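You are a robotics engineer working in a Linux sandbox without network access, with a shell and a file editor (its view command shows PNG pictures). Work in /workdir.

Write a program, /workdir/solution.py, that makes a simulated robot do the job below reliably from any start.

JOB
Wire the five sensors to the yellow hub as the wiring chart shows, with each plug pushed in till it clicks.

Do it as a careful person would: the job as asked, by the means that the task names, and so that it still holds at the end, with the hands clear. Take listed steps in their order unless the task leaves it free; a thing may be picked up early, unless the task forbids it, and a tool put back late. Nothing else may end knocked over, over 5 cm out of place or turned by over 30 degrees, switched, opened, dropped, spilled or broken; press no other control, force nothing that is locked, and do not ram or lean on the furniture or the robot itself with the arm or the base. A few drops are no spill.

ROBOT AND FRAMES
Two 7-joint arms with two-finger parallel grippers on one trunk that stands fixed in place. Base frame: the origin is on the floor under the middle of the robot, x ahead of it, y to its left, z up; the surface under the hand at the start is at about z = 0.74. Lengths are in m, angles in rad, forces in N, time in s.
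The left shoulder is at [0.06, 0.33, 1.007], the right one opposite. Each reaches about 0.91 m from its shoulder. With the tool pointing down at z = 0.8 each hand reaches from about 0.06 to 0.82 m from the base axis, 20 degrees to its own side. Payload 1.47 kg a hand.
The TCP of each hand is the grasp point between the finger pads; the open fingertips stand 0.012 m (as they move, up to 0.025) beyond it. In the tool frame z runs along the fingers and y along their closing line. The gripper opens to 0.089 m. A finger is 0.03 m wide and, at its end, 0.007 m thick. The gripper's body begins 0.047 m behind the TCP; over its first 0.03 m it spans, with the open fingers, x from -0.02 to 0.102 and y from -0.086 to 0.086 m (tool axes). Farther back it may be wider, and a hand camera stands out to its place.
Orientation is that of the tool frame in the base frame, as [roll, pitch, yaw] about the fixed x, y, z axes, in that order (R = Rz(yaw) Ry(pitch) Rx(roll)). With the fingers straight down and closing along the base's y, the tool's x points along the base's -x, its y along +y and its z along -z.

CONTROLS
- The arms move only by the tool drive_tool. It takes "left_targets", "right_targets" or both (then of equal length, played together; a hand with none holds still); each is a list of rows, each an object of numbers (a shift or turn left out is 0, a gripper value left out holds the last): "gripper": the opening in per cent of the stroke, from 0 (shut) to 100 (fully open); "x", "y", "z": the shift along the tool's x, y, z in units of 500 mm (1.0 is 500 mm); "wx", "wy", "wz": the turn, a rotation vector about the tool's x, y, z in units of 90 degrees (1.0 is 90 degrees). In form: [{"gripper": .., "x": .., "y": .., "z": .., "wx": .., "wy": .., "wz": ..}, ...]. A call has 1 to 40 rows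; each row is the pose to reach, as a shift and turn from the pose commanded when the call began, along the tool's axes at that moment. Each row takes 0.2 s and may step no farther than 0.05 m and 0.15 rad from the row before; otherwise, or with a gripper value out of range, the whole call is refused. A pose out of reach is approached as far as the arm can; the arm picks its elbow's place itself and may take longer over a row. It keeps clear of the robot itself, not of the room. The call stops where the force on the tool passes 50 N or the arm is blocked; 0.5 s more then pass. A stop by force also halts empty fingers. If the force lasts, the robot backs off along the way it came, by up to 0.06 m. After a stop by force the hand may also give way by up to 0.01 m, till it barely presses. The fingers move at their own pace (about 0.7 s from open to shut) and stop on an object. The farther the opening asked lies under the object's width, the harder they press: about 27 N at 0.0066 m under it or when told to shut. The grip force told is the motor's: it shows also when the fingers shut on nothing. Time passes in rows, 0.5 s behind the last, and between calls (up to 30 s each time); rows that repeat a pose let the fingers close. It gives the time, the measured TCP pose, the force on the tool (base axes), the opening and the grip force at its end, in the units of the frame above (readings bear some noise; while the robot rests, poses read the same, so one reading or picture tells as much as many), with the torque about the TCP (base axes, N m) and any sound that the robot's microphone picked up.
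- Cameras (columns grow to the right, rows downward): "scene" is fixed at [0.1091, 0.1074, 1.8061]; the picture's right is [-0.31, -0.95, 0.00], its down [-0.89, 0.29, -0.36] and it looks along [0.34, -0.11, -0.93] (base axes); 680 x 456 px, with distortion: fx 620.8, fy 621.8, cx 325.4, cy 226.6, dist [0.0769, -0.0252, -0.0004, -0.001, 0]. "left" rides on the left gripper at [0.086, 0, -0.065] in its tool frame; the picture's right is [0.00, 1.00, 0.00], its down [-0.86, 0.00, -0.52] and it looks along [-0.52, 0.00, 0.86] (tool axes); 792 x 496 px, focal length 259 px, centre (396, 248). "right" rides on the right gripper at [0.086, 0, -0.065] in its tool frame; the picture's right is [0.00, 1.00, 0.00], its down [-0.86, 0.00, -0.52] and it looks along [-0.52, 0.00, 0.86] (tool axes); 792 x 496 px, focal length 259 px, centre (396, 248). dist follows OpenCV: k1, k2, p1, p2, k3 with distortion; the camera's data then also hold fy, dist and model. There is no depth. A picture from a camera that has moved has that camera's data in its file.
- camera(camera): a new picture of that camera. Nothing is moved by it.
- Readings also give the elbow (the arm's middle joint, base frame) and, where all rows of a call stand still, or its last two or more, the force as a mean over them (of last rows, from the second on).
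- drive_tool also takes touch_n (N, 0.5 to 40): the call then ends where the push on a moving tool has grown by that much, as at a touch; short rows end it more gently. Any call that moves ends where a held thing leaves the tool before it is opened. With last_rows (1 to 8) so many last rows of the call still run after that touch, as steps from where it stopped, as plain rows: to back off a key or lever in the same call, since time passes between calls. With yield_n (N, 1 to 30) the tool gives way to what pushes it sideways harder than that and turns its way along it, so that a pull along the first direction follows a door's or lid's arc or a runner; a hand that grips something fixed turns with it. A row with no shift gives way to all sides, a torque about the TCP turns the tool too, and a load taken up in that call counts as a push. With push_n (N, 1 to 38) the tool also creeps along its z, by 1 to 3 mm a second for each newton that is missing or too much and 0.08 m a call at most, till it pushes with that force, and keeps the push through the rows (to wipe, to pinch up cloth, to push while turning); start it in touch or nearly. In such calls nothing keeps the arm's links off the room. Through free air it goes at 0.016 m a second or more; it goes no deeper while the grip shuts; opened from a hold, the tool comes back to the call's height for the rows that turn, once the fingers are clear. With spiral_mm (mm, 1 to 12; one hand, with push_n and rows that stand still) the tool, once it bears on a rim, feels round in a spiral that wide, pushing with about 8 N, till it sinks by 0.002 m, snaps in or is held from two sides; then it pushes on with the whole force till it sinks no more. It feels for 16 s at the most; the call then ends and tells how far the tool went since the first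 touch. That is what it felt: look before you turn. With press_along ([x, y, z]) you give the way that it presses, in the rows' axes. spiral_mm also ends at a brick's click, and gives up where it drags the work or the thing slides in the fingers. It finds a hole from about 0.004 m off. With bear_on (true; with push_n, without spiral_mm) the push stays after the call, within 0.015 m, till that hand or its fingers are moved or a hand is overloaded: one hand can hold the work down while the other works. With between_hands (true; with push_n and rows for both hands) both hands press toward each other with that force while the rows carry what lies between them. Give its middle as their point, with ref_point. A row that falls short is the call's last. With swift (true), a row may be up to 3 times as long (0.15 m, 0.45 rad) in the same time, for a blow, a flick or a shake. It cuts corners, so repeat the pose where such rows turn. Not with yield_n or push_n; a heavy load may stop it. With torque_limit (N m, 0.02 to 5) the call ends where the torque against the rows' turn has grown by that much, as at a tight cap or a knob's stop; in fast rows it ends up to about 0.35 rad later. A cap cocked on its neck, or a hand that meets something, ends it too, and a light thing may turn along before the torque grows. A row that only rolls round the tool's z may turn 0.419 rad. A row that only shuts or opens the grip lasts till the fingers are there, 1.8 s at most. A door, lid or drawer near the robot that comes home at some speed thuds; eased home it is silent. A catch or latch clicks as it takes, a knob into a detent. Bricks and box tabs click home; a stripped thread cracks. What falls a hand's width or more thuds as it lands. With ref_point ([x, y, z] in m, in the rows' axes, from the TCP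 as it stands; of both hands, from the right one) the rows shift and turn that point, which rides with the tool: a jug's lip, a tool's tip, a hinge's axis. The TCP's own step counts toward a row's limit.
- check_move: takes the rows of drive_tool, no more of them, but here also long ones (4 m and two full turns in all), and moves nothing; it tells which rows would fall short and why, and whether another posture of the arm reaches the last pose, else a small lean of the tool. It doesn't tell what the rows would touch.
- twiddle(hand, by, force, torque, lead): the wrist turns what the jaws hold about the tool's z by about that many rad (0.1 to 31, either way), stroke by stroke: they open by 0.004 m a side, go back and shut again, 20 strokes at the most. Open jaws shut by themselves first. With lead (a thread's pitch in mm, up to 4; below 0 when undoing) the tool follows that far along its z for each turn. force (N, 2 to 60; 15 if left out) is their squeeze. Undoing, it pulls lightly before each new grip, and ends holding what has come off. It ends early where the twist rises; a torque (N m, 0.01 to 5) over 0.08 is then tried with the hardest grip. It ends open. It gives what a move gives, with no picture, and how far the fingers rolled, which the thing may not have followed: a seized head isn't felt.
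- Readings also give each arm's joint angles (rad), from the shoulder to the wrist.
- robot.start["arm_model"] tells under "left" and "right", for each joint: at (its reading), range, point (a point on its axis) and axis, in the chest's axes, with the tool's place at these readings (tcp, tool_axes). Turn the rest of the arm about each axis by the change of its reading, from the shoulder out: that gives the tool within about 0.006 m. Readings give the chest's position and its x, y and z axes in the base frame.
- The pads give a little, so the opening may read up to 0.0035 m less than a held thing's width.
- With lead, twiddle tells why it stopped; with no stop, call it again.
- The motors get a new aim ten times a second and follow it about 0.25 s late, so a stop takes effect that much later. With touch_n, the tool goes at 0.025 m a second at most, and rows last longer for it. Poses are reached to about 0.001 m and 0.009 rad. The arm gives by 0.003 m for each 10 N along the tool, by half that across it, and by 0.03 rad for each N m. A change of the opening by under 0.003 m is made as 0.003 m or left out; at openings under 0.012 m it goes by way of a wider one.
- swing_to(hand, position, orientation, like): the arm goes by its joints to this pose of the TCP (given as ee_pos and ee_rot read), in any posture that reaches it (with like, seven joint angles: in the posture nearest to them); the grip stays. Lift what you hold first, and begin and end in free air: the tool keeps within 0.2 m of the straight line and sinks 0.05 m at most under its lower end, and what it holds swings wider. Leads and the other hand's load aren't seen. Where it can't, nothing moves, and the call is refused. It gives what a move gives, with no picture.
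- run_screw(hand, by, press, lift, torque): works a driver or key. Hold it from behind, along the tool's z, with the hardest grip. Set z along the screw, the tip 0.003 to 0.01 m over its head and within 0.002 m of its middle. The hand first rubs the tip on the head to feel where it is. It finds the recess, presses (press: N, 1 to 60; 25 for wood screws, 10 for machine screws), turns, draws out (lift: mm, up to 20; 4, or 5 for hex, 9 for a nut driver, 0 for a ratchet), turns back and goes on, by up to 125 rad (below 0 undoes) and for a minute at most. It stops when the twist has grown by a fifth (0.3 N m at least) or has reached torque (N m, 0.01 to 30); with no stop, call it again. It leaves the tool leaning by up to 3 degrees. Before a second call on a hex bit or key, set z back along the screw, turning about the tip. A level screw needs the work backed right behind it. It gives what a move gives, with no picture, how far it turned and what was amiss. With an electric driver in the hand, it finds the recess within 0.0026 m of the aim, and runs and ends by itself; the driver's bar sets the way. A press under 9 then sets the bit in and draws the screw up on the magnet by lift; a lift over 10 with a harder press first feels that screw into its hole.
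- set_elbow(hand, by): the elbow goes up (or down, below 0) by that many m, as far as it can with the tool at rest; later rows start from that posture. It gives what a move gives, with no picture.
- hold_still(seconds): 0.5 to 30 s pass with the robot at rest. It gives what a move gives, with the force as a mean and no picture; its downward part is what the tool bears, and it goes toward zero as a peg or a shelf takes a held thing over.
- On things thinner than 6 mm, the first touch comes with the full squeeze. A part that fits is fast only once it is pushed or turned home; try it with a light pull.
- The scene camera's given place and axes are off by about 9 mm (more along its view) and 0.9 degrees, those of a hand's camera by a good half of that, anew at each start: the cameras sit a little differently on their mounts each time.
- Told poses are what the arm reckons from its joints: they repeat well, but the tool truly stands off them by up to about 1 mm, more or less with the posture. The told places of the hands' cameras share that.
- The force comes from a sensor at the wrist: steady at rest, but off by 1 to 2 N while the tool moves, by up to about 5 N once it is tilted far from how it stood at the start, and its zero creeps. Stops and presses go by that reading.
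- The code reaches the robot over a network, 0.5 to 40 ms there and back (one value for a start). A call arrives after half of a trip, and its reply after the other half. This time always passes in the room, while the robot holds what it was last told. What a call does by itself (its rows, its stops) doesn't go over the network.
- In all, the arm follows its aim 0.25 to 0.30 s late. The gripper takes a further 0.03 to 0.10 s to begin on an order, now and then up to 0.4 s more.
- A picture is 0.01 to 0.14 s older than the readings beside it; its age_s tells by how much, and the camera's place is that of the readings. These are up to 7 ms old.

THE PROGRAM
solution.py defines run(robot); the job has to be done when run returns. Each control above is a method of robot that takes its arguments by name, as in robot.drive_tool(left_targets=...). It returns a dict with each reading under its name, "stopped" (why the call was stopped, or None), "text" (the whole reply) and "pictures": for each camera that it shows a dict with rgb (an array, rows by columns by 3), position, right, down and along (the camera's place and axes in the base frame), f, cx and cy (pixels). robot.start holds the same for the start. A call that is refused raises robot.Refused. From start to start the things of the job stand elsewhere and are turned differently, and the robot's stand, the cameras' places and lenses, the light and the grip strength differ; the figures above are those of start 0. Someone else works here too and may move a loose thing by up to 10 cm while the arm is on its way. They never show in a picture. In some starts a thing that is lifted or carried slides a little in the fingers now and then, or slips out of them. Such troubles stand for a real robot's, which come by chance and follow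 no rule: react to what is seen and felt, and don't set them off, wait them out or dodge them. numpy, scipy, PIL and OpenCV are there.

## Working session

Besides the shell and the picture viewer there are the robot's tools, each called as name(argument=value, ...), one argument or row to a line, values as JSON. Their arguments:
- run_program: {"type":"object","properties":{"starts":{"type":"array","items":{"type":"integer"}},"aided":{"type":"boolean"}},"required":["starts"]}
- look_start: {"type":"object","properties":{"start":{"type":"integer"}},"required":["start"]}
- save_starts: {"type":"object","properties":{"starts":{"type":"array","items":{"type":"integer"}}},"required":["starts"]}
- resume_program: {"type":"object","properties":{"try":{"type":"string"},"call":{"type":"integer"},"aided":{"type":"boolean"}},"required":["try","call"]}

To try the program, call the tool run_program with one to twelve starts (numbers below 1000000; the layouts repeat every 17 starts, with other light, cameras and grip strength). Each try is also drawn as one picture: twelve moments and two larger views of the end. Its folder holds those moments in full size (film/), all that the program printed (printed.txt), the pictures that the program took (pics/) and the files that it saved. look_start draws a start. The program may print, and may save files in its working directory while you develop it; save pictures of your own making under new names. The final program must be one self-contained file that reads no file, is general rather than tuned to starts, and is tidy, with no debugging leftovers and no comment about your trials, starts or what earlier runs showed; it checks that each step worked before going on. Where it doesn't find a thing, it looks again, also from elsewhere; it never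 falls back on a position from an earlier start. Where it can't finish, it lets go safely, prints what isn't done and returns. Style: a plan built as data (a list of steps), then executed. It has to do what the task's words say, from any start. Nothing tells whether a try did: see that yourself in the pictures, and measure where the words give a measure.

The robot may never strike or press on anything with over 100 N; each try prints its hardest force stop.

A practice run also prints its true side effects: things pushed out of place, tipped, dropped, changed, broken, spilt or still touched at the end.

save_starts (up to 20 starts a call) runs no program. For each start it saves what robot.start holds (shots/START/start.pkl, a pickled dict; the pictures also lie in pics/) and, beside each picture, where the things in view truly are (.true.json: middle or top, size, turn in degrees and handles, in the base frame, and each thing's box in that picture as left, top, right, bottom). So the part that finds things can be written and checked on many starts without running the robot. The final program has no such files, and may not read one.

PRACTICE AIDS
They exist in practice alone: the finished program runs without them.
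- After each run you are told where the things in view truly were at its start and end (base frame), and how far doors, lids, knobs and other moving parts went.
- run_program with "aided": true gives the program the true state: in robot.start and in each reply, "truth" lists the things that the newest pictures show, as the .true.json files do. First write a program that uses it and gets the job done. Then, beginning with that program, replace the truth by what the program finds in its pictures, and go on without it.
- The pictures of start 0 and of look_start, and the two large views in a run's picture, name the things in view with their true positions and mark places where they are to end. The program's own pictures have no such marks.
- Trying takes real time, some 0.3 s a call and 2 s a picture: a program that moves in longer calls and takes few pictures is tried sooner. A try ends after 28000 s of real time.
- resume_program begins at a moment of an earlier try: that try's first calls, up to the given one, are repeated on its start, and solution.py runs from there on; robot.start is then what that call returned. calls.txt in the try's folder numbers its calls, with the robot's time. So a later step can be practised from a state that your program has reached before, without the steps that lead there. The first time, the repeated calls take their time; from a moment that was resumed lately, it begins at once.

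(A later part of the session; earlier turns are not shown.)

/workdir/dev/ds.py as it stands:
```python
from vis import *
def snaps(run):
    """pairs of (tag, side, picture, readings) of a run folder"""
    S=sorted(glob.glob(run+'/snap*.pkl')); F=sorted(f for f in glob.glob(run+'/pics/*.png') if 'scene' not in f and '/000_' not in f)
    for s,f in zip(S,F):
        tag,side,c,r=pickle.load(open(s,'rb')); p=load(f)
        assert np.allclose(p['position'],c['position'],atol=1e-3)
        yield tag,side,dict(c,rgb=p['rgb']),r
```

```bash
cd /workdir/dev; cat src/f3_wiring.py src/g_run.py
```

```text
# ---------------------------------------------------------------- handling plugs

PATIENCE = 5  # so many failures with a lead's second plug, and its first is pulled out for a new beginning


def tap_pattern():
    """Offsets along and across the heading at which to feel for a hole, the likeliest first."""
    i, j = grid(np.arange(-4, 5), np.arange(-3, 4)).T
    offsets = 0.0011 * np.column_stack([i + j % 2 / 2, j * np.sqrt(0.75)])
    return offsets[np.argsort(np.hypot(offsets[:, 0] / 1.4, offsets[:, 1]), kind="stable")[:31]]


class Insertion:
    """A held plug on its way into a socket."""

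    def __init__(self, arm, heading, held, top):
        self.arm, self.heading, self.held, self.top = arm, heading, held, top
        self.snaps = arm.sounds["snap"]
        self.lean = angles(self.over(0)[1])[1]
        self.zero = self.aim = None

    @property
    def tip(self):
        return self.arm.place + self.arm.axes @ self.held.tip

    @property
    def depth(self):
        return self.top[2] - self.tip[2]

    @property
    def clicked(self):
        return self.arm.sounds["snap"] > self.snaps

    def over(self, offset):
        return seat_pose(self.held, self.top + offset, self.heading)

    def press(self, load, rock=0.0):
        """One step toward pushing down with this load; the tip is held on its line, which gives way to side force."""
        force, tip = self.arm.read("force") - self.zero, self.tip
        axes = frame(self.heading, self.lean + np.radians(rock))
        self.aim += 0.00012 * np.clip(force[:2], -4, 4)
        goal = np.r_[tip[:2] + 1.4 * (self.aim - tip[:2]), tip[2] - 0.00045 * np.clip(load - force[2], -7, 4.5)]
        self.arm.drive((goal - axes @ self.held.tip, axes))
        if not self.arm.holds_plug:
            raise Trouble("the plug has left the fingers")

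    def touch_down(self):
        """Come down on the socket. A cable that lies across it is shoved off from the side with the plug's nose."""
        for aside in [np.zeros(3), *(0.011 * level(self.heading + np.radians([90, 0, 270, 180])))]:
            self.arm.go(self.over(aside + 0.007 * UP), step=0.012)
            self.zero = self.arm.read("force")
            if aside.any():
                if self.arm.drive(self.over(aside + 0.001 * UP), step=0.0012, touch_n=2.5):
                    continue
                self.arm.drive(self.over(0.001 * UP), step=0.002, touch_n=8)
            if not self.arm.shift(-0.018 * UP, step=0.0012, touch_n=2.5):
                raise Trouble("the plug met no socket")
            if self.depth > -0.002:
                return
        raise Trouble("something lies across the socket")

    def sinks(self, rim):
        """Push a little harder where the plug stands, and tell whether its nose goes in."""
        self.aim = self.tip[:2]
        for load in (4, 7, 10, 12, 13):
            self.press(load)
            if self.depth > np.clip(rim + 0.003, 0.0025, 0.004):
                return True
        for _ in range(2):
            self.press(6)
        return False

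    def find_hole(self):
        """Tap around on the socket's rim, and try each place where the plug comes to stand deeper."""
        rim = self.depth
        moves = np.diff(tap_pattern(), axis=0) @ level(self.heading + np.array([0, np.pi / 2]))
        for k, move in enumerate(moves):
            if (k == 0 or self.depth > rim + 0.0009) and self.sinks(rim):
                return
            rim = min(rim, self.depth)
            self.arm.shift(0.006 * UP, move + 0.006 * UP, move + 0.006 * UP, move + 0.0025 * UP, move)
        raise Trouble("the plug did not find the hole")

    def push_home(self):
        """Push ever harder, and rock the plug a little, till it clicks; then press it right down."""
        pushes = [(load, 0) for load in (11, 14, 17, 19, 21, 21)]
        pushes += [(load, rock) for load in (21, 25, 29) for rock in (-2, -4, 0, 2, 4, 0)]
        for load, rock in pushes:
            if not self.clicked and self.depth < SEATED_DEPTH + 0.004:
                self.press(load, rock)
        if not self.clicked:
            raise Trouble("the plug did not click")
        for rock in (0, 1.5, -1.5, 0):
            self.press(23, rock)

    def run(self):
        try:
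            self.touch_down()
            self.find_hole()
            self.push_home()
        finally:
            if self.aim is not None and self.arm.holds_plug:
                for load in (12, 4, 1) if self.clicked else (15, 10, 4, 0, -3):
                    self.press(load)
            if not self.clicked:
                self.arm.shift(0.025 * UP, step=0.005)


@dataclass
class Wire:
    """One line of the chart: its two sockets, the side of the board whose lead is to join them, and that lead."""
    sockets: tuple
    side: int
    lead: Lead = None
    tried: list = field(default_factory=list)


class Wiring(Survey):
    """The steps that move plugs."""

    def __init__(self, robot):
        super().__init__(robot)
        self.inspected = Counter()

    def is_filled(self, socket):
        return any(socket in lead.sockets for lead in self.leads)

    def none_since_inspection(self, *sounds):
        return all(self.sounds[sound] == self.inspected[sound] for sound in sounds)

    def stuck_leads(self):
        return [lead for lead in self.leads if len(lead.sockets) == 1 and lead.failures >= PATIENCE]

    def choose_lead(self, wire):
        """The unused lead nearest to the board, if possible on the wire's side of it; kept till it has failed often."""
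        def cost(lead):
            y = np.mean([self.board.local(plug.middle)[1] for plug in lead.loose])
            return abs(y) + 0.3 * (y * wire.side < 0) + 0.1 * lead.failures - 0.35 * (lead is wire.lead)

        if wire.lead is None or not set(wire.lead.sockets) & set(wire.sockets):
            wire.lead = min((lead for lead in self.leads if not lead.sockets), key=cost)
        return wire.lead

    def litter(self, lead, plug):
        """The covered spots of the table, without the plug's own."""
        own = lead.spots[plug.gaps(lead.spots, 0.1) > 0.0125]
        return np.vstack([own] + [other.spots for other in self.leads if other is not lead])

    def best_route(self, wire, socket):
        """The cheapest route, with those made dearer that are like ones tried in vain."""
        def cost(route):
            return route.cost + 8 * self.board.gap(route.plug.middle) + sum(map(route.resembles, wire.tried))

        lead = wire.lead
        options = [route for plug in lead.loose for route in routes(
            self.arms, self.board, lead, plug, socket, self.obstacles(but=plug), self.litter(lead, plug))]
        route = min(options, key=cost, default=None)
        if route is None or np.isinf(route.cost):
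            raise OutOfReach("no hand can get at the plug")
        wire.tried.append(replace(route, plug=replace(route.plug)))
        return route

    def come_near(self, arm, place, axes, q):
        near = place + 0.04 * UP - 0.03 * axes[:, 2]
        self.travel(arm, arm.chain.within_reach(near[None], axes[None], q)[1][0])

    def pick_up(self, lead, route):
        """Take the plug in the light grip, or firmly where the fingers cannot get down far enough for that."""
        arm, plug, grasp = route.arm, route.plug, route.grasp
        place, axes = grasp.pose(plug)
        self.come_near(arm, place, axes, route.q)
        seen = closer_look(self.snap(arm), lead.hue, plug)
        if seen is None and grasp.part == "body":
            raise Trouble("the plug is not where it was seen")
        plug.move_to(seen or plug)
        place, axes = grasp.pose(plug)
        arm.go((place + 0.016 * UP, axes), opening=grasp.opening, step=0.012)
        if arm.drive((place, axes), step=0.002, touch_n=3):
            arm.shift(0.0005 * UP)
        for opening in (LIGHT, 0) if grasp.part == "body" else (0,):
            arm.grip(opening)
            if arm.holds_plug if grasp.part == "body" else arm.holds_something:
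                return in_tool(plug, arm.place, arm.axes)
        raise Trouble("the fingers did not close on the plug")

    def lay_down(self, arm, held, plug, stage, q, grasp):
        """Carry the held plug to a stage and set it on the table there."""
        axes = grasp.pose(stage)[1]
        start, place = arm.place + arm.axes @ held.middle, stage.middle - axes @ held.middle
        across = self.board.gap(np.linspace(start, stage.middle, 20)).min() < 0.015
        self.carry(arm, held, q, (place + 0.01 * UP, axes), 0.85 if across else TABLE + 0.03)
        arm.drive((place - 0.0005 * UP, axes), step=0.003, touch_n=4)
        plug.move_to(stage)

    def settle(self, arm, lead, plug, slant):
        """Tilt the lightly closed fingers to the slanted grasp, slide them down to the table and shut them.
        That lays the plug flat, so it is known how it lies in the hand; if it looks otherwise, it is gripped anew."""
        if arm.read("gripper_force") > 8:
            arm.grip(LIGHT)
        tilts = [Grasp(tilt).pose(plug) for tilt in spread(slant, SLANT, 0.1)[1:]]
        if tilts and arm.drive(*tilts, touch_n=12):
            raise Trouble("something is in the way of the hand")
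        for _ in range(3):
            if not arm.shift(-0.009 * UP, step=0.001, touch_n=4):
                raise Trouble("the fingers did not come down on the table")
            table = (arm.place + arm.axes @ HEEL)[2]
            arm.grip(0)
            if not arm.holds_plug:
                raise Trouble("the plug slid out of the fingers")
            view = self.snap(arm)
            flat = Plug(plug.tip + np.clip(table - TABLE, -0.002, 0.002) * UP, plug.way)
            held = held_plug(view, lead.hue, in_tool(flat, arm.place, arm.axes))
            surplus = 0.0 if held is None else overhang(held) - overhang(USUAL_HOLD)
            if held is not None:
                if abs(surplus) < 0.005 and -0.002 < nose_excess(view, held) < 0.0008 and arm.read("width") < 0.0154:
                    return held
                plug.move_to(flat_plugs(arm.place + arm.axes @ held.middle, bearing(plug.way)))
            arm.grip(LIGHT + 0.004)
            arm.shift(0.0035 * UP + surplus * plug.way)
            arm.grip(LIGHT)
        raise Trouble("the plug does not lie flat in the fingers")

    def take(self, wire, socket):
        """Get a plug of the wire's lead into the slanted grasp of a hand that can reach the socket."""
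        for _ in range(3):
            self.find(wire.lead)
            route = self.best_route(wire, socket)
            arm, plug, held = route.arm, route.plug, self.pick_up(wire.lead, route)
            if route.stage is not None:
                self.lay_down(arm, held, plug, route.stage, route.stage_q, route.grasp)
            if not route.lets_go:
                return arm, plug, self.settle(arm, wire.lead, plug, route.grasp.slant)
            self.let_go(arm)
        raise Trouble("the plug does not come to lie within reach")

    def let_go(self, arm):
        arm.grip(OPENING)
        arm.shift(0.03 * UP - 0.05 * arm.axes[:, 2], step=0.02)

    def hover(self, arm, lead, plug, held, socket):
        """Bring the plug over the socket and look at both. Returns the heading, the hold and the socket's top."""
        top = self.board.socket(socket)
        seats = seatings(arm, top, held, plug.at(0.12), self.obstacles(but=plug))
        if not len(seats):
            raise Trouble("the hand cannot stand the plug over its socket")
        best = onward_costs(arm, arm.joints[None], plug[None], seats, top, self.board.socket(lead.sockets)).argmin()
        heading = HEADINGS[seats.index[best]]
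        height = 0.86 if any(other.sockets for other in self.leads) else 0.82
        self.carry(arm, held, seats.q[best], seat_pose(held, top + 0.045 * UP, heading), height)
        view = self.snap(arm)
        held, hole = held_plug(view, lead.hue, held) or held, socket_hole(view, top)
        if not arm.holds_plug or not 0.02 < overhang(held) < 0.039:
            raise Trouble("the plug has slid in the fingers")
        return heading, held, top if hole is None else (top + hole) / 2

    def refuge(self, plug):
        """A place on the plug's side of the board, so far from the table's edge that no lead reaches over it."""
        side = np.sign(self.board.local(plug.middle)[1])
        return flat_plugs(self.board.world([0.17, 0.44 * side, 0]), self.board.yaw + 0.8 * side)

    def put_back(self, arm, lead, held, plug, like):
        """Lay the held plug where it was taken from or, if its lead is in no socket, in the refuge."""
        wish = plug if lead.sockets else self.refuge(plug)
        lead.spots = wish.at([0.3])
        laid, costs = stages(self.board, lead, wish, self.litter(lead, wish))
        costs += 25 * np.linalg.norm(laid.middle - wish.middle, axis=1)
        found = slanted_grasps(arm, laid, costs, self.obstacles(but=plug))
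        if len(found):
            best = (found.cost + effort(like[None], found.q)[0]).argmin()
            self.lay_down(arm, held, plug, laid[found.index[best]], found.q[best], Grasp())

    def plug_in(self, wire, socket, attempt):
        lead = self.choose_lead(wire)
        lead.failures += 1
        try:
            arm, plug, held = self.take(wire, socket)
        except OutOfReach:
            lead.failures += PATIENCE // 2
            raise
        posture = arm.joints
        try:
            Insertion(arm, *self.hover(arm, lead, plug, held, socket)).run()
        except Trouble:
            if arm.holds_plug:
                self.put_back(arm, lead, held, plug, posture)
            raise
        lead.sockets.append(socket)
        lead.loose, lead.failures = [other for other in lead.loose if other is not plug] or [plug], 0
        wire.tried.clear()
        self.let_go(arm)

    def pull_out(self, attempt):
        """Unplug a lead whose other plug is not to be had, and draw it out onto the open table."""
        lead = self.stuck_leads()[0]
        (socket,), plug = lead.sockets, lead.loose[0]
        top = self.board.socket(socket)
        options = [(cost + 15 * max(0, -arm.sign * self.refuge(plug).tip[1]), arm, k, q) for arm in self.arms
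                   for k, q, cost in seatings(arm, top, USUAL_HOLD, plug.middle, self.obstacles(but=socket))]
        if not options:
            raise Trouble("no hand can get at the plug")
        _, arm, k, q = sorted(options, key=lambda option: option[0])[attempt % len(options)]
        place, axes = seat_pose(USUAL_HOLD, self.board.seated(socket).tip, HEADINGS[k])
        self.come_near(arm, place, axes, q)
        arm.go((place, axes), opening=OPENING, step=0.005, touch_n=8)
        arm.grip(0)
        arm.shift(0.04 * UP, step=0.003)
        if not arm.holds_plug:
            raise Trouble("the plug did not come out")
        lead.sockets, lead.failures = [], 0
        self.put_back(arm, lead, USUAL_HOLD, plug, arm.joints)
        self.let_go(arm)

    def free_hands(self):
        """After a mishap: set down whatever a hand still holds, and draw the low hands back."""
        for arm in self.arms:
            if arm.holds_something and arm.place[2] > TABLE + 0.03:
                arm.shift((TABLE + 0.03 - arm.place[2]) * UP, step=0.005, touch_n=3)
            if arm.holds_something or arm.place[2] < 0.9:
                self.let_go(arm)

    def inspect(self, attempt):
        """See that each socket that took a plug still holds it; one that does not seem to gets a look of its own."""
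        heard, heading = self.sounds.copy(), np.pi + self.board.yaw
        views = self.look_twice(self.board.world([-0.055, 0, 0.79]), 0.26, heading)
        for lead in self.leads:
            for socket in lead.sockets[:]:
                plug = self.board.seated(socket)
                if not any(shows_plug(view, lead.hue, plug) for view in views):
                    views += self.look_twice(plug.middle, 0.24, heading + 0.5)
                if not any(shows_plug(view, lead.hue, plug) for view in views):
                    print(f"{socket_name(socket)} is empty again")
                    lead.sockets.remove(socket)
                    lead.loose = [plug]
        self.inspected = heard

    def clear_hands(self, attempt):
        for arm in self.arms:
            self.park(arm)


# ---------------------------------------------------------------- the plan

@dataclass
class Step:
    """What to do, and how often at most. The action gets the number of its earlier attempts and raises Trouble
    when one of its checks fails. Where work can come undone again, stands tells whether it has."""
    what: str
    action: callable
    stands: callable = None
    tries: int = 6
    attempts: int = 0
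    succeeded: bool = False

    @property
    def done(self):
        return self.stands() if self.stands else self.succeeded

    def attempt(self, job):
        try:
            self.action(self.attempts)
            self.succeeded = True
            print(f"done: {self.what}")
        except Exception as trouble:
            print(f"{self.what}: {trouble}")
            with suppress(Trouble):
                job.free_hands()
        self.attempts += 1


def survey_plan(job):
    return [Step("find the board", job.find_board), Step("find the chart", job.find_chart),
            Step("measure the board", job.measure_board), Step("read the chart", job.read_chart),
            Step("find the leads", job.find_leads)]


def wiring_plan(job):
    """The chart's lines from the middle of the board outward, each served by a lead from its own side."""
    on_left = sum(job.board.local(lead.loose[0].middle)[1] > 0 for lead in job.leads)
    pairs = sorted(enumerate(job.ports), key=lambda pair: -SOCKETS[list(pair), 1].sum())
    sides = [1 if k < on_left else -1 for k in range(len(pairs))]
    wires = [Wire(tuple(sorted(pair, key=lambda s: -side * SOCKETS[s, 1])), side) for pair, side in zip(pairs, sides)]
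    wires.sort(key=lambda wire: abs(SOCKETS[list(wire.sockets), 1].sum()))
    plugging = [Step(f"plug the lead between {' and '.join(map(socket_name, wire.sockets))} into {socket_name(socket)}",
                     partial(job.plug_in, wire, socket), partial(job.is_filled, socket), tries=16)
                for wire in wires for socket in wire.sockets]
    return [Step("look for a plug that has popped out", job.inspect, partial(job.none_since_inspection, "pop"), tries=12),
            Step("free a lead that is stuck", job.pull_out, lambda: not job.stuck_leads(), tries=8),
            *plugging,
            Step("inspect the sockets", job.inspect, partial(job.none_since_inspection, "pop", "snap"), tries=12),
            Step("clear the hands", job.clear_hands, lambda: all(map(job.is_parked, job.arms)), tries=12)]


def execute(job, plan):
    """Keep at the first step that is not done, but let the others have their turn after many attempts.
    Returns the steps that are left undone."""
    while todo := [step for step in plan if not step.done and step.attempts < step.tries]:
        min(todo, key=lambda step: step.attempts // 8).attempt(job)
    return [step for step in plan if not step.done]


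def run(robot):
    job = Wiring(robot)
    for step in survey_plan(job):
        if execute(job, [step]):
            print(f"NOT DONE: {step.what}, and all of the wiring")
            return
    for step in execute(job, wiring_plan(job)):
        print(f"NOT DONE: {step.what}")
```

```bash
cd /workdir/dev; cat lg.sh; cat src/z_head.py; ./lg.sh 022 61 | grep -v "nose\|closed\|insert calls" | cut -c1-260 | head -150
```

```text
#!/bin/bash
# lg.sh run start : condensed log
grep -v "  pic\|NOT DONE\|     t=\|^left_\|^right\|^chest" /workdir/runs/$1_start$2/log.txt | sed -n '6,$p' | sed 's/from the left//; s/ 0.747\]/]/g; s/, 0.74[78]\]/]/g; s/ r0 / /g' | cut -c1-${3:-170}
import time, pickle, traceback
np.set_printoptions(linewidth=220,suppress=True,precision=3)
_log=open('log.txt','w')
def log(*a): _log.write(' '.join(map(str,a))+'\n'); _log.flush()
T0=time.time(); NS=[0]
_snap=Cell.snap
def snap(s,arm):
    import sys
    rep=arm.call('camera',camera=arm.side); NS[0]+=1; f=sys._getframe(1); tag=f.f_code.co_name+'<'+f.f_back.f_code.co_name
    if 'truth' in rep: s.readings['truth']=rep['truth']
    log(f"  pic {NS[0]} t={s.readings['clock']:.0f} wall={time.time()-T0:.0f}",tag,arm.side,arm.place,np.degrees(angles(arm.axes)).round(),'q',np.round(arm.joints,1))
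    extra=dict(mount=arm.mount,cast=arm.cast,board=s.board and (s.board.x,s.board.y,s.board.yaw))
    pickle.dump((tag,arm.side,{k:v for k,v in rep['pictures'][arm.side].items() if k!='rgb'},{k:v for k,v in s.readings.items() if k not in('pictures','text','arm_model')}|extra),open(f'snap{NS[0]:03d}.pkl','wb'))
    return View(rep['pictures'][arm.side],(arm.place,arm.axes),arm.mount,arm.cast)
Cell.snap=snap
def print(*a):
    import sys,re
    log('>>',*[re.sub(r'plug the lead between .* into ','',str(x)) for x in a])
    e=sys.exc_info()[1]
    if e is not None and not isinstance(e,Trouble): log(traceback.format_exc())
NAMES=dict(yellow=-83,orange=-48,green=-145,purple=66.6,blue=126)
JOB=[None]
def cname(hue): return min(NAMES,key=lambda n:abs(wrap(hue-np.radians(NAMES[n]))))
def tplugs(name=None): return [t for t in JOB[0].readings.get('truth',[]) if t['name'].endswith('plug') and (name is None or t['name'].startswith(name))]
def tnear(p):
    T=tplugs()
    return min(T,key=lambda t:np.linalg.norm(t['centre']-p)) if T else None
def ps(p): return f"[{p.at(0.0235)} h{np.degrees(bearing(p.way))%360:.0f} r{np.degrees(np.arcsin(p.way[2])):.0f} m{p.match:.2f}]"
def ts(t): return t and f"<{t['name'][:2]} {t['centre']} h{(t['yaw']-90)%360:.0f} t{t['tilt']}>"
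_init=Cell.__init__
def init(s,robot): _init(s,robot); JOB[0]=s
Cell.__init__=init
NC=[0]; VERB=[None]
_call=Arm.call
def call(a,control,**k):
    r=_call(a,control,**k); NC[0]+=1
    st=r.get('stopped'); short='short' in r['text'] and 'short of' 
    if VERB[0]:
        top,heading,held=VERB[0]; B=np.column_stack([level(heading),level(heading+np.pi/2),UP]); tip=a.place+a.axes@held.tip; t=tnear(tip+0.0235*UP)
        tr=t and f"true {np.round((np.array(t['centre'])-0.0235*UP-top)@B*1e3)} tilt {t['tilt']}"
        opts={n:v for n,v in k.items() if n in('touch_n','yield_n','push_n','spiral_mm')}
        log(f"     t={r['clock']:.1f} {opts} tip {np.round((tip-top)@B*1e3,1)} {tr} lean {np.degrees(angles(a.axes)[1]):.1f} F {np.round(a.read('force')@B,1)} gf {a.read('gripper_force')} {r.get('heard') or ''} {(st or '')[:150] if 'spiral_mm' in k else ''}")
    elif r.get('heard') or (st and 'touch_n' not in k): log('     !!',control,r.get('heard'),st)
    a.last=r
    return r
Arm.call=call
_go=Arm.go
def go(a,*poses,**k):
    try: _go(a,*poses,**k)
    except Trouble:
        log('     SHORT',a.place,poses[-1][0],np.degrees(angles(a.axes)),np.degrees(angles(poses[-1][1])),np.round(a.joints,2),a.last['text'][:500]); raise
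Arm.go=go
def wrapm(cls,name,before=None,after=None):
    f=getattr(cls,name)
    def g(s,*a,**k):
        if before: before(s,*a,**k)
        r=f(s,*a,**k)
        if after: after(s,r,*a,**k)
        return r
    g.__name__=name; setattr(cls,name,g)
wrapm(Survey,'find',after=lambda s,r,lead:log('  found',cname(lead.hue),*[ps(p)+str(ts(tnear(p.at(0.0235)))) for p in lead.loose],len(lead.spots)))
wrapm(Wiring,'best_route',after=lambda s,r,lead,k:log(f'  route to {k}: cost {r.cost:.1f} {r.arm.side} s{np.degrees(r.grasp.slant):.0f}'+' FLIP'*r.grasp.flipped+(' '+r.grasp.part.upper())*(r.grasp.part!='body')+' ASIDE'*bool(r.grasp.aside)+' LETGO'*r.lets_go,ps(r.plug),r.stage and ('stage '+ps(r.stage))))
_ne=nose_excess
def nose_excess(view,held):
    e=_ne(view,held); t=tnear(view.tool[0]+view.tool[1]@held.at(0.0235)); log(f"  nose {e*1e3:.1f} s={(held.tip-HEEL)@held.way*1e3:.1f}",t and t['tilt']); return e
def _closed(s,held,arm,lead,plug,slant):
    p=Plug(arm.place+arm.axes@held.tip,arm.axes@held.way); t=tnear(p.at(0.0235)); B=np.column_stack([level(bearing(p.way)),level(bearing(p.way)+np.pi/2),UP])
    log(f"  closed w={arm.read('width')} gf={arm.read('gripper_force')}  z {p.tip[2]:.4f}",t and (t['name'][:2],t['tilt']),t and np.round((t['centre']-p.at(0.0235))@B*1e3,1))
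wrapm(Wiring,'settle',after=_closed); wrapm(Wiring,'pick_up',after=lambda s,r,lead,route:route.stage and _closed(s,r,route.arm,0,0,0))
def _hov(s,r,arm,lead,plug,held,socket):
    heading,h2,top=r; B=np.column_stack([level(heading),level(heading+np.pi/2),UP])
    log(f"  hover socket {socket} heading {np.degrees(heading):.0f} slide {(held.tip-h2.tip)@held.way*1e3:.1f} hole {(top-s.board.socket(socket))@B*1e3}")
wrapm(Wiring,'hover',after=_hov)
wrapm(Wiring,'lay_down',before=lambda s,arm,held,plug,stage,q,g:log('  lay',s.board.local(stage.middle)[:2],int(np.degrees(bearing(stage.way))),np.round(q[6],1)))
_ins=Insertion.run
def insert(s):
    VERB[0]=s.top,s.heading,s.held
    n=NC[0]; t=tnear(s.tip)
    try: _ins(s)
    finally:
        VERB[0]=None; B=np.column_stack([level(s.heading),level(s.heading+np.pi/2)])
        log('  insert calls',NC[0]-n,'tilt',t and t['tilt'],'aim',s.aim is not None and np.round((s.aim-s.top[:2])@B[:2]*1e3,1),f"t={s.arm.readings['clock']:.0f}")
Insertion.run=insert
_run=run
def run(robot):
    try: _run(robot)
    except Exception: log(traceback.format_exc())
    log('END',JOB[0].readings['clock'],[(cname(l.hue),l.sockets) for l in JOB[0].leads])
    robot.camera(camera='scene')
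  found green [[0.466 0.094] h193 m0.93]<gr [0.466, 0.094,] h193 t90> [[0.456 0.138] h193 m0.92]<gr [0.456, 0.138,] h193 t90> 215
  route to 6: cost 1.7 left s60 [[0.466 0.094] h193 m0.93] None
  hover socket 6 heading 210 slide 0.0 hole [-0.433  0.25   0.   ]
>> done: port 2
  found green [[0.481 0.136] h158 m0.90]<gr [0.481, 0.136] h157 t90> 136
  route to 3: cost 3.6 right s0 [[0.481 0.136] h158 m0.90] stage [[0.48  0.133] h140 m1.00]
  lay [-0.16  0.28] 140 -1.6
  hover socket 3 heading 190 slide 1.2 hole [-0.423  0.481  0.   ]
>> done: sensor 4 
  found purple [[ 0.549 -0.436 ] h159 m0.86]<pu [0.549, -0.437] h159 t90> [[ 0.567 -0.397 ] h155 m0.85]<pu [0.567, -0.397,] h156 t90> 211
  route to 9: cost 4.0 right s0 [[ 0.567 -0.397 ] h155 m0.85] stage [[ 0.508 -0.387 ] h140 m1.00]
  lay [-0.133 -0.24 ] 140 -2.7
     !! drive_tool None stopped in row 1 (right hand): the held thing left the tool; the commanded pose is now the measured one
>> port 5: the plug does not lie flat in the fingers
  found purple [[ 0.526 -0.403 ] h163 m0.86]<pu [0.525, -0.404,] h165 t90> [[ 0.538 -0.443 ] h154 m0.86]<pu [0.538, -0.443] h156 t90> 230
  route to 9: cost 4.9 right s20 [[ 0.526 -0.403 ] h163 m0.86] stage [[ 0.52  -0.391 ] h200 m1.00]
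  lay [-0.12 -0.24] -160 2.7
  hover socket 9 heading 60 slide 0.0 hole [-0.587  0.816  0.   ]
>> done: port 5
  found purple [[ 0.498 -0.431 ] h222 m0.90]<pu [0.496, -0.43] h222 t88> 64
  route to 2: cost 3.6 right s20 [[ 0.498 -0.431 ] h222 m0.90] stage [[ 0.48  -0.412 ] h200 m1.00]
  lay [-0.16 -0.26] -160 2.7
  hover socket 2 heading 200 slide 0.8 hole [-0.325 -0.307  0.   ]
>> done: sensor 3 
  found orange [[0.47  0.19 ] h152 m0.83]<or [0.47, 0.189] h153 t90> [[ 0.581 -0.114  0.759] h271 r2 m0.77]<or [0.579, -0.114, 0.756] h270 t88> 263
  route to 0: cost 4.4 left s0 [[0.47  0.19 ] h152 m0.83] stage [[0.569 0.304] h120 m1.00]
  lay [-0.072  0.45 ] 119 2.0
  hover socket 0 heading 250 slide 0.6 hole [0.026 0.222 0.   ]
>> done: sensor 1 
  found orange [[ 0.593 -0.108  0.755] h290 r1 m0.80]<or [0.592, -0.107, 0.756] h111 t90> 72
  route to 7: cost 5.8 right s20 [[ 0.593 -0.108  0.755] h290 r1 m0.80] stage [[0.634 0.087] h320 m1.00]
     SHORT [ 0.595 -0.102  0.803] [ 0.593 -0.105  0.797] [-71.036  20.572] [-71.146  20.827] [ 0.73  0.62 -0.25  1.7  -0.27  0.9   1.94] clock: 393.7

>> port 3: the right hand fell short (None)
  found orange [[ 0.593 -0.107  0.755] h289 r-0 m0.83]<or [0.592, -0.107, 0.756] h110 t90> 74
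  route to 7: cost 6.8 right s20 ASIDE [[ 0.593 -0.107  0.755] h289 r-0 m0.83] stage [[0.688 0.069] h340 m1.00]
>> port 3: the fingers did not close on the plug
  found orange [[ 0.594 -0.107  0.755] h290 r-0 m0.84]<or [0.592, -0.106, 0.756] h111 t90> 75
  route to 7: cost 6.5 right s20 ASIDE [[ 0.594 -0.107  0.755] h290 r-0 m0.84] stage [[0.635 0.129] h340 m1.00]
>> port 3: the fingers did not close on the plug
  found orange [[ 0.593 -0.106  0.755] h290 m0.84]<or [0.592, -0.106, 0.756] h111 t90> 74
  route to 7: cost 6.5 right s20 ASIDE [[ 0.593 -0.106  0.755] h290 m0.84] stage [[0.675 0.099] h340 m1.00]
>> port 3: the fingers did not close on the plug
  found orange [[ 0.593 -0.106  0.755] h291 r1 m0.84]<or [0.591, -0.106, 0.756] h112 t90> 75
  route to 7: cost 6.4 right s20 [[ 0.593 -0.106  0.755] h291 r1 m0.84] stage [[0.488 0.078] h340 m1.00]
     SHORT [ 0.595 -0.103  0.803] [ 0.592 -0.105  0.797] [-70.449  20.571] [-70.573  20.859] [ 0.71  0.62 -0.23  1.7  -0.29  0.9   1.94] clock: 476.1
ri
>> port 3: the right hand fell short (None)
     !! drive_tool pop None
  lay [0.173 0.44 ] 40 2.0
>> done: free a lead that is stuck
     !! swing_to thud None
>> done: look for a plug that has popped out
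  found orange [[0.639 0.274] h347 m0.86]<or [0.638, 0.273] h167 t90> 121
  route to 0: cost 3.9 left s20 [[0.639 0.274] h347 m0.86] stage [[0.76  0.199] h340 m1.00]
  lay [0.112 0.35 ] -19 -0.4
>> sensor 1 : the plug slid out of the fingers
  found orange [[0.641 0.274] h346 m0.91]<or [0.639, 0.273] h167 t90> 48
  route to 0: cost 4.0 left s0 [[0.641 0.274] h346 m0.91] stage [[0.645 0.187] h320 m1.00]
  lay [-0.002  0.34 ] -40 -0.6
  hover socket 0 heading 250 slide 0.5 hole [-0.077  0.504  0.   ]
>> done: sensor 1 
  found orange [[0.533 0.215] h4 m0.60]<or [0.532, 0.215] h1 t92> 64
  route to 7: cost 8.1 right s25 NOSE LETGO [[0.533 0.215] h4 m0.60] stage [[0.528 0.239] h352 m1.00]
  lay [-0.12  0.39] -7 1.2
  found orange [[0.537 0.22 ] h359 m0.66]<or [0.536, 0.22] h358 t90> 104
  route to 7: cost 3.4 right s20 [[0.537 0.22 ] h359 m0.66] stage [[0.528 0.24 ] h0 m1.00]
  lay [-0.12  0.39] 0 1.1
  hover socket 7 heading 290 slide 2.0 hole [-1.555  0.992  0.   ]
  lay [-0.12  0.39] 0 2.1
>> port 3: the plug did not click
  found orange [[0.522 0.227] h356 m0.77]<or [0.521, 0.227,] h355 t90> 119
  route to 7: cost 3.6 right s20 [[0.522 0.227] h356 m0.77] stage [[0.595 0.149] h340 m1.00]
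  lay [-0.053  0.3  ] -19 1.3
  hover socket 7 heading 300 slide 1.9 hole [-1.682  1.087  0.   ]
>> done: port 3
  found yellow [[0.51  0.184] h182 m0.60]<ye [0.508, 0.19,] h202 t90> 310
  route to 5: cost 3.9 left s0 [[0.51  0.184] h182 m0.60] stage [[0.506 0.239] h200 m1.00]
>> port 1: the fingers did not close on the plug
  found yellow [[0.509 0.184] h182 m0.60]<ye [0.508, 0.19,] h203 t90> 308
  route to 5: cost 4.1 left s0 [[0.509 0.184] h182 m0.60] stage [[0.542 0.247] h220 m1.00]
>> port 1: the plug is not where it was seen
  found yellow [[0.51  0.184] h182 m0.59]<ye [0.508, 0.19,] h203 t90> 311
  route to 5: cost 4.2 left s0 [[0.51  0.184] h182 m0.59] stage [[0.542 0.117] h220 m1.00]
>> port 1: the fingers did not close on the plug
  found yellow [[0.51  0.184] h182 m0.59]<ye [0.508, 0.19,] h203 t90> 311
  route to 5: cost 4.2 left s0 [[0.51  0.184] h182 m0.59] stage [[0.507 0.277] h220 m1.00]
>> port 1: the fingers did not close on the plug
  found yellow [[0.509 0.184] h182 m0.58]<ye [0.508, 0.19,] h204 t90> 319
  route to 5: cost 4.6 left s0 [[0.509 0.184] h182 m0.58] stage [[0.533 0.157] h220 m1.00]
>> port 1: the fingers did not close on the plug
  found yellow [[0.51  0.184] h182 m0.59]<ye [0.508, 0.19,] h204 t90> 310
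  route to 5: cost 4.6 left s0 [[0.51  0.184] h182 m0.59] stage [[0.578 0.266] h240 m1.00]
>> port 1: the fingers did not close on the plug
  found yellow [[0.51  0.183] h182 m0.59]<ye [0.508, 0.19,] h204 t90> 317
  route to 5: cost 3.8 left s0 [[0.51  0.183] h182 m0.59] stage [[0.506 0.239] h200 m1.00]
>> port 1: the fingers did not close on the plug
  found blue [[ 0.474 -0.446 ] h248 m0.85]<bl [0.473, -0.445] h248 t90> [[ 0.527 -0.452 ] h258 m0.83]<bl [0.525, -0.452] h258 t90> 123
  route to 5: cost 3.1 right s0 [[ 0.527 -0.452 ] h258 m0.83] stage [[ 0.523 -0.454 ] h240 m1.00]
  lay [-0.12 -0.3 ] -120 1.6
  hover socket 5 heading 120 slide 0.2 hole [-0.706  0.177  0.   ]
>> done: port 1
  found blue [[ 0.512 -0.359  0.752] h243 r-27 m0.86]<bl [0.512, -0.359, 0.754] h201 t65> 44
  route to 1: cost 5.1 right s40 [[ 0.512 -0.359  0.752] h243 r-27 m0.86] stage [[ 0.534 -0.433 ] h220 m1.00]
  lay [-0.107 -0.28 ] -140 2.5
  hover socket 1 heading 210 slide 0.2 hole [-1.189  0.34   0.   ]
>> done: sensor 2 
  found yellow [[0.513 0.172] h199 r-3 m0.82]<ye [0.513, 0.173,] h198 t90> [[0.508 0.19 ] h204 m0.81]<ye [0.508, 0.19,] h206 t90> 316
  route to 4: cost 8.5 left s35 CABLE LETGO [[0.513 0.172] h199 r-3 m0.82] stage [[0.506 0.238] h202 m1.00]
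  lay [-0.133  0.39 ] -157 -2.9
  found yellow [[0.509 0.19 ] h207 m0.93]<ye [0.509, 0.19] h206 t90> [[0.502 0.253] h177 m0.91]<ye [0.502, 0.253] h178 t90> 294
  route to 4: cost 1.9 left s60 [[0.509 0.19 ] h207 m0.93] None
  hover socket 4 heading 180 slide -0.5 hole [ 0.4 -0.1  0. ]
>> done: sensor 5 
  found yellow [[0.584 0.084] h88 m0.89]<ye [0.583, 0.082, 0.749] h258 t83> 48
  route to 8: cost 7.2 right s0 [[0.584 0.084] h88 m0.89] stage [[ 0.716 -0.368 ] h20 m1.00]
  lay [ 0.067 -0.22 ] 20 -0.5
  hover socket 8 heading 100 slide 1.9 hole [0. 0. 0.]
>> done: port 4
>> done: inspect the sockets
>> done: clear the hands
END 1240.4 [('purple', [np.int64(9), 2]), ('blue', [np.int64(5), 1]), ('green', [np.int64(6), 3]), ('yellow', [4, np.int64(8)]), ('orange', [0, np.int64(7)])]
```

```bash
cd /workdir/dev; cat h.py | head -60; grep -n "pic\|>>" /workdir/runs/022_start61/log.txt | sed -n '28,110p' | cut -c1-150
```

```text
import pickle,json,time,os,glob,sys
for _f in sorted(glob.glob('/workdir/dev/src/[a-g]*_*.py')): exec(compile(open(_f).read(),_f,'exec'))
np.set_printoptions(linewidth=220,suppress=True,precision=3)
import vis
def truth(i):
    T={}
    for n in ('scene','left','right'):
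        for t in json.load(open(f'/workdir/shots/{i%17}/pics/000_{n}.true.json'))['things']: T[(t['name'],tuple(t['centre']))]=t
    return list(T.values())
BOARDS={0:(.545,-.05),1:(.595,0),2:(.595,-.15),3:(.695,0),4:(.595,0),5:(.595,-.05),6:(.695,0),7:(.595,0),8:(.695,0),9:(.645,-.1),10:(.645,-.15),11:(.545,-.05),12:(.695,-.1),13:(.595,-.1),14:(.745,-.15),15:(.695,-.1),16:(.595,-.1)}
from ds import snaps
HUES=dict(yellow=-83,orange=-48,green=-145,purple=66.6,blue=126)
def num(run): return int(run.split('start')[1])
def runs(n): return sorted(glob.glob(f'/workdir/runs/{n}_start*'),key=num)
def views(run):
    for tag,side,c,r in snaps(run):
        tool=np.array(r[side+'_ee_pos']),Rotation.from_euler('xyz',r[side+'_ee_rot']).as_matrix()
        yield tag,View(c,tool,r['mount'],r['cast']),r['board'] and Board(*r['board']),r
def pic(run,n):
    """snapshot number n (1-based) of a run folder such as '020_start54'"""
    run='/workdir/runs/'+run; F=sorted((f for f in glob.glob(run+'/pics/*.png') if 'scene' not in f and '/000_' not in f),key=lambda f:int(os.path.basename(f).split('_')[0]))
    tag,side,c,r=pickle.load(open(f'{run}/snap{n:03d}.pkl','rb')); p=vis.load(F[n-1]); assert np.allclose(p['position'],c['position'],atol=1e-3)
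    tool=np.array(r[side+'_ee_pos']),Rotation.from_euler('xyz',r[side+'_ee_rot']).as_matrix()
    v=View(dict(c,rgb=p['rgb']),tool,r['mount'],r['cast']); v.r=r; v.tag=tag; v.board=r['board'] and Board(*r['board']); v.file=F[n-1]
    return v
def u8(a,f=1): return cv2.resize(np.clip(a,0,255).astype(np.uint8),None,fx=f,fy=f,interpolation=cv2.INTER_CUBIC if f>1 else cv2.INTER_AREA)
def lab(im,t): cv2.putText(im,str(t),(5,18),0,0.55,(255,0,0),2); return im
81:  pic 21 t=148 wall=328 look_twice<rescan right [ 0.681 -0.348  0.987] [140.  -0.] q [ 0.2  0.6 -0.3  1.2  0.2  1.4 -2.6]
84:  pic 22 t=154 wall=337 pick_up<g right [ 0.56  -0.394  0.841] [155.   0.] q [ 0.2  0.3 -0.3  2.1  0.1  0.8 -2.9]
87:  pic 23 t=167 wall=369 settle<g right [ 0.521 -0.399  0.767] [140.  60.] q [-0.3  1.2 -0.1  1.   0.4  2.  -2.9]
88:  pic 24 t=173 wall=380 settle<g right [ 0.526 -0.403  0.771] [140.  60.] q [-0.3  1.2 -0.1  0.9  0.4  2.  -2.8]
90:  pic 25 t=178 wall=393 settle<g right [ 0.531 -0.407  0.773] [140.  60.] q [-0.3  1.2 -0.1  0.9  0.4  2.1 -2.8]
91:>> port 5: the plug does not lie flat in the fingers
92:  pic 26 t=187 wall=410 look<look_twice right [ 0.58  -0.448  0.987] [140.  -0.] q [ 0.1  0.2 -0.4  1.7  0.1  1.2 -2.7]
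93:  pic 27 t=188 wall=413 look_twice<rescan right [ 0.657 -0.356  0.988] [140.  -0.] q [ 0.2  0.4 -0.3  1.4  0.1  1.3 -2.6]
96:  pic 28 t=199 wall=426 pick_up<g right [ 0.536 -0.407  0.841] [164.  20.] q [ 0.4  0.6 -0.7  1.8  0.4  1.3  3. ]
99:  pic 29 t=214 wall=461 settle<g right [ 0.537 -0.386  0.767] [-160.   60.] q [ 0.3  1.3 -0.6  0.8  0.1  2.1  2.6]
102:  pic 30 t=226 wall=502 hover<g right [ 0.655 -0.234  0.869] [ 60. -30.] q [ 0.4  0.9 -0.1  0.9 -0.3  1.7 -0.7]
122:>> done: port 5
123:  pic 31 t=251 wall=556 look<look_twice right [ 0.587 -0.453  0.989] [-160.   -0.] q [ 0.2  0.3 -0.5  1.7  0.1  1.2  2.5]
124:  pic 32 t=253 wall=559 look_twice<rescan right [ 0.546 -0.34   0.988] [-160.    0.] q [ 0.4  0.  -0.4  1.9  0.   1.2  2.8]
127:  pic 33 t=258 wall=567 pick_up<g right [ 0.505 -0.423  0.841] [-138.   20.] q [ 0.3  0.3 -0.4  2.  -0.2  1.1  2.4]
130:  pic 34 t=271 wall=599 settle<g right [ 0.497 -0.406  0.766] [-160.   60.] q [ 0.2  1.1 -0.4  1.2 -0.1  1.9  2.7]
133:  pic 35 t=276 wall=618 hover<g right [ 0.518 -0.155  0.874] [-160.  -30.] q [ 1.9  0.5 -1.5  2.4  1.3  0.4  2.2]
160:>> done: sensor 3 from the left
161:  pic 36 t=307 wall=680 look<look_twice right [ 0.591 -0.069  0.987] [-140.    0.] q [ 0.7  0.4 -0.3  1.4  0.1  1.3  2.8]
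162:  pic 37 t=309 wall=683 look_twice<rescan right [ 0.669 -0.159  0.988] [-140.   -0.] q [ 0.5  0.6 -0.3  1.2  0.2  1.4  2.6]
165:  pic 38 t=323 wall=703 pick_up<g left [0.464 0.194 0.841] [152.  -0.] q [ 0.5  0.1 -0.2  2.4  0.   0.7  3. ]
168:  pic 39 t=340 wall=740 settle<g left [0.579 0.288 0.766] [120.  60.] q [ 0.6  1.2 -0.4  1.  -0.3  1.8  2.4]
171:  pic 40 t=352 wall=781 hover<g left [ 0.529 -0.032  0.878] [-110.  -30.] q [ 0.8  0.7  0.1  1.3 -0.5  1.4 -0.9]
192:>> done: sensor 1 from the left
193:  pic 41 t=379 wall=836 look<look_twice right [ 0.597 -0.084  0.988] [160.   0.] q [ 0.5  0.4 -0.2  1.4  0.1  1.3 -2.4]
194:  pic 42 t=380 wall=839 look_twice<rescan right [ 0.555 -0.196  0.987] [160.   0.] q [ 0.4  0.1 -0.2  1.8  0.   1.2 -2.6]
197:  pic 43 t=392 wall=856 pick_up<g right [ 0.589 -0.098  0.848] [-70.  21.] q [ 0.7  0.6 -0.2  1.7 -0.3  1.   1.9]
214:>> port 3: the right hand fell short (None)
215:  pic 44 t=400 wall=870 look<look_twice right [ 0.594 -0.061  0.987] [-140.    0.] q [ 0.7  0.5 -0.3  1.4  0.2  1.3  2.8]
216:  pic 45 t=402 wall=873 look_twice<rescan right [ 0.672 -0.153  0.987] [-140.    0.] q [ 0.5  0.6 -0.4  1.1  0.2  1.4  2.6]
219:  pic 46 t=408 wall=884 pick_up<g right [ 0.586 -0.097  0.847] [-71.  20.] q [ 0.7  0.5 -0.2  1.7 -0.3  1.   1.9]
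220:>> port 3: the fingers did not close on the plug
221:  pic 47 t=421 wall=908 look<look_twice right [ 0.594 -0.06   0.987] [-140.    0.] q [ 0.7  0.5 -0.3  1.4  0.1  1.3  2.8]
222:  pic 48 t=423 wall=911 look_twice<rescan right [ 0.671 -0.152  0.988] [-140.    0.] q [ 0.5  0.6 -0.4  1.1  0.2  1.4  2.6]
225:  pic 49 t=429 wall=920 pick_up<g right [ 0.588 -0.098  0.849] [-70.  20.] q [ 0.7  0.5 -0.2  1.7 -0.3  1.   1.9]
226:>> port 3: the fingers did not close on the plug
227:  pic 50 t=443 wall=947 look<look_twice right [ 0.594 -0.06   0.989] [-140.    0.] q [ 0.7  0.5 -0.3  1.4  0.1  1.3  2.8]
228:  pic 51 t=445 wall=950 look_twice<rescan right [ 0.671 -0.152  0.988] [-140.    0.] q [ 0.5  0.6 -0.3  1.1  0.2  1.4  2.6]
231:  pic 52 t=452 wall=960 pick_up<g right [ 0.587 -0.098  0.848] [-70.  20.] q [ 0.7  0.5 -0.2  1.7 -0.3  1.   1.9]
232:>> port 3: the fingers did not close on the plug
233:  pic 53 t=465 wall=987 look<look_twice right [ 0.593 -0.059  0.987] [-140.   -0.] q [ 0.7  0.4 -0.3  1.4  0.2  1.3  2.8]
234:  pic 54 t=466 wall=993 look_twice<rescan right [ 0.67  -0.15   0.988] [-140.   -0.] q [ 0.5  0.6 -0.4  1.2  0.2  1.4  2.6]
237:  pic 55 t=474 wall=1003 pick_up<g right [ 0.589 -0.096  0.849] [-70.  21.] q [ 0.7  0.5 -0.2  1.7 -0.3  1.   1.9]
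254:>> port 3: the right hand fell short (None)
257:>> done: free a lead that is stuck
259:  pic 56 t=516 wall=1127 look<look_twice right [ 0.617 -0.16   0.979] [160.   0.] q [ 0.4  0.4 -0.2  1.5  0.1  1.2 -2.6]
260:  pic 57 t=518 wall=1131 look_twice<inspect right [ 0.577 -0.273  0.979] [160.   0.] q [ 0.3  0.2 -0.2  1.8  0.1  1.2 -2.7]
261:>> done: look for a plug that has popped out
262:  pic 58 t=526 wall=1146 look<look_twice left [0.767 0.28  0.986] [160. -10.] q [ 0.2  0.8 -0.4  0.9  0.3  1.3  2.7]
263:  pic 59 t=528 wall=1148 look_twice<rescan left [0.726 0.166 0.986] [160. -10.] q [ 0.4  0.7 -0.3  1.1  0.2  1.2  2.9]
264:  pic 60 t=531 wall=1153 look<look_twice left [ 0.574 -0.013  0.987] [120.   0.] q [ 0.7  0.5 -0.2  1.3  0.1  1.4  2.6]
265:  pic 61 t=532 wall=1156 look_twice<rescan left [ 0.469 -0.073  0.987] [120.   0.] q [ 0.9  0.3 -0.1  1.5  0.   1.3  2.8]
266:  pic 62 t=536 wall=1160 look<look_twice left [0.703 0.066 0.986] [140. -10.] q [ 0.5  0.7 -0.2  1.   0.2  1.2  2.7]
267:  pic 63 t=537 wall=1163 look_twice<rescan left [ 0.626 -0.025  0.986] [140. -10.] q [ 0.7  0.6 -0.2  1.3  0.2  1.2  2.9]
268:  pic 64 t=543 wall=1172 look<look_twice left [0.557 0.22  0.988] [140.   0.] q [ 0.5  0.1 -0.3  1.8  0.1  1.2  2.6]
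269:  pic 65 t=544 wall=1174 look_twice<rescan left [0.634 0.31  0.988] [140.   0.] q [ 0.3  0.4 -0.3  1.5  0.1  1.3  2.4]
272:  pic 66 t=552 wall=1187 pick_up<g left [0.628 0.277 0.84 ] [-13.  20.] q [ 0.3  0.3 -0.2  2.1  0.3  0.3 -0.4]
275:>> sensor 1 from the left: the plug slid out of the fingers
276:  pic 67 t=573 wall=1211 look<look_twice left [0.701 0.203 0.986] [-160.  -10.] q [ 0.4  0.5 -0.3  1.3  0.   1.2 -2.6]
277:  pic 68 t=575 wall=1214 look_twice<rescan left [0.661 0.315 0.986] [-160.  -10.] q [ 0.3  0.3 -0.3  1.6  0.   1.  -2.8]
280:  pic 69 t=582 wall=1221 pick_up<g left [0.648 0.273 0.841] [-14.   0.] q [ 0.4  0.6 -0.3  1.7  0.2  0.9 -0.3]
283:  pic 70 t=596 wall=1245 settle<g left [0.631 0.199 0.766] [-40.  60.] q [-1.   1.4  1.2  2.3  0.2 -0.5 -1.6]
286:  pic 71 t=600 wall=1257 hover<g left [ 0.527 -0.03   0.874] [-110.  -30.] q [ 0.5  0.7  0.5  1.3 -0.8  1.5 -0.8]
307:>> done: sensor 1 from the left
308:  pic 72 t=624 wall=1297 look<look_twice left [0.632 0.216 0.988] [-160.    0.] q [ 0.4  0.4 -0.2  1.5  0.1  1.3 -2.7]
309:  pic 73 t=626 wall=1299 look_twice<rescan left [0.674 0.104 0.988] [-160.    0.] q [ 0.4  0.7 -0.2  1.   0.1  1.5 -2.5]
312:  pic 74 t=636 wall=1311 pick_up<g right [0.541 0.217 0.841] [ 4. 25.] q [ 1.1  0.9 -0.2  1.3 -0.3  0.8  1.1]
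315:  pic 75 t=655 wall=1347 look<look_twice left [0.508 0.25  0.987] [-160.   -0.] q [ 0.5 -0.1 -0.3  2.1 -0.   1.2 -2.6]
316:  pic 76 t=656 wall=1350 look_twice<rescan left [0.549 0.137 0.988] [-160.   -0.] q [ 0.6  0.2 -0.2  1.8  0.   1.2 -2.4]
319:  pic 77 t=668 wall=1363 pick_up<g right [0.525 0.222 0.84 ] [-1. 20.] q [ 1.1  0.9 -0.2  1.2 -0.2  0.9  1.1]
322:  pic 78 t=680 wall=1394 settle<g right [0.51  0.239 0.771] [-0. 60.] q [ 1.6  1.2 -0.8  1.4 -0.6  0.5  1.9]
324:  pic 79 t=687 wall=1409 settle<g right [0.511 0.239 0.77 ] [-0. 60.] q [ 1.6  1.2 -0.8  1.4 -0.6  0.5  1.9]
327:  pic 80 t=693 wall=1430 hover<g right [ 0.653 -0.171  0.87 ] [-70. -30.] q [ 0.3  0.7 -0.4  1.4  0.8  1.4  1. ]
406:>> port 3: the plug did not click
407:  pic 81 t=791 wall=1649 look<look_twice left [0.507 0.246 0.988] [-160.   -0.] q [ 0.5 -0.1 -0.3  2.1 -0.   1.2 -2.6]
408:  pic 82 t=793 wall=1651 look_twice<rescan left [0.548 0.133 0.988] [-160.   -0.] q [ 0.6  0.2 -0.2  1.8  0.   1.2 -2.4]
411:  pic 83 t=802 wall=1665 pick_up<g right [0.512 0.229 0.842] [-4. 20.] q [ 1.1  0.9 -0.2  1.2 -0.2  0.9  1.2]
414:  pic 84 t=816 wall=1693 settle<g right [0.578 0.155 0.767] [-20.  60.] q [ 1.5  1.2 -0.7  1.3 -0.5  0.7  1.9]
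417:  pic 85 t=821 wall=1711 hover<g right [ 0.654 -0.165  0.873] [-60. -30.] q [ 0.2  0.8 -0.2  1.2  0.6  1.5  0.9]
439:>> done: port 3
440:  pic 86 t=849 wall=1755 look<look_twice left [0.561 0.19  0.988] [-160.    0.] q [ 0.5  0.2 -0.3  1.8  0.   1.2 -2.6]
441:  pic 87 t=850 wall=1757 look_twice<rescan left [0.603 0.078 0.987] [-160.    0.] q [ 0.6  0.4 -0.2  1.4  0.1  1.3 -2.4]
444:  pic 88 t=855 wall=1764 pick_up<g left [0.503 0.184 0.842] [-178.    0.] q [ 0.5  0.2 -0.2  2.2  0.1  0.8 -2.8]
```

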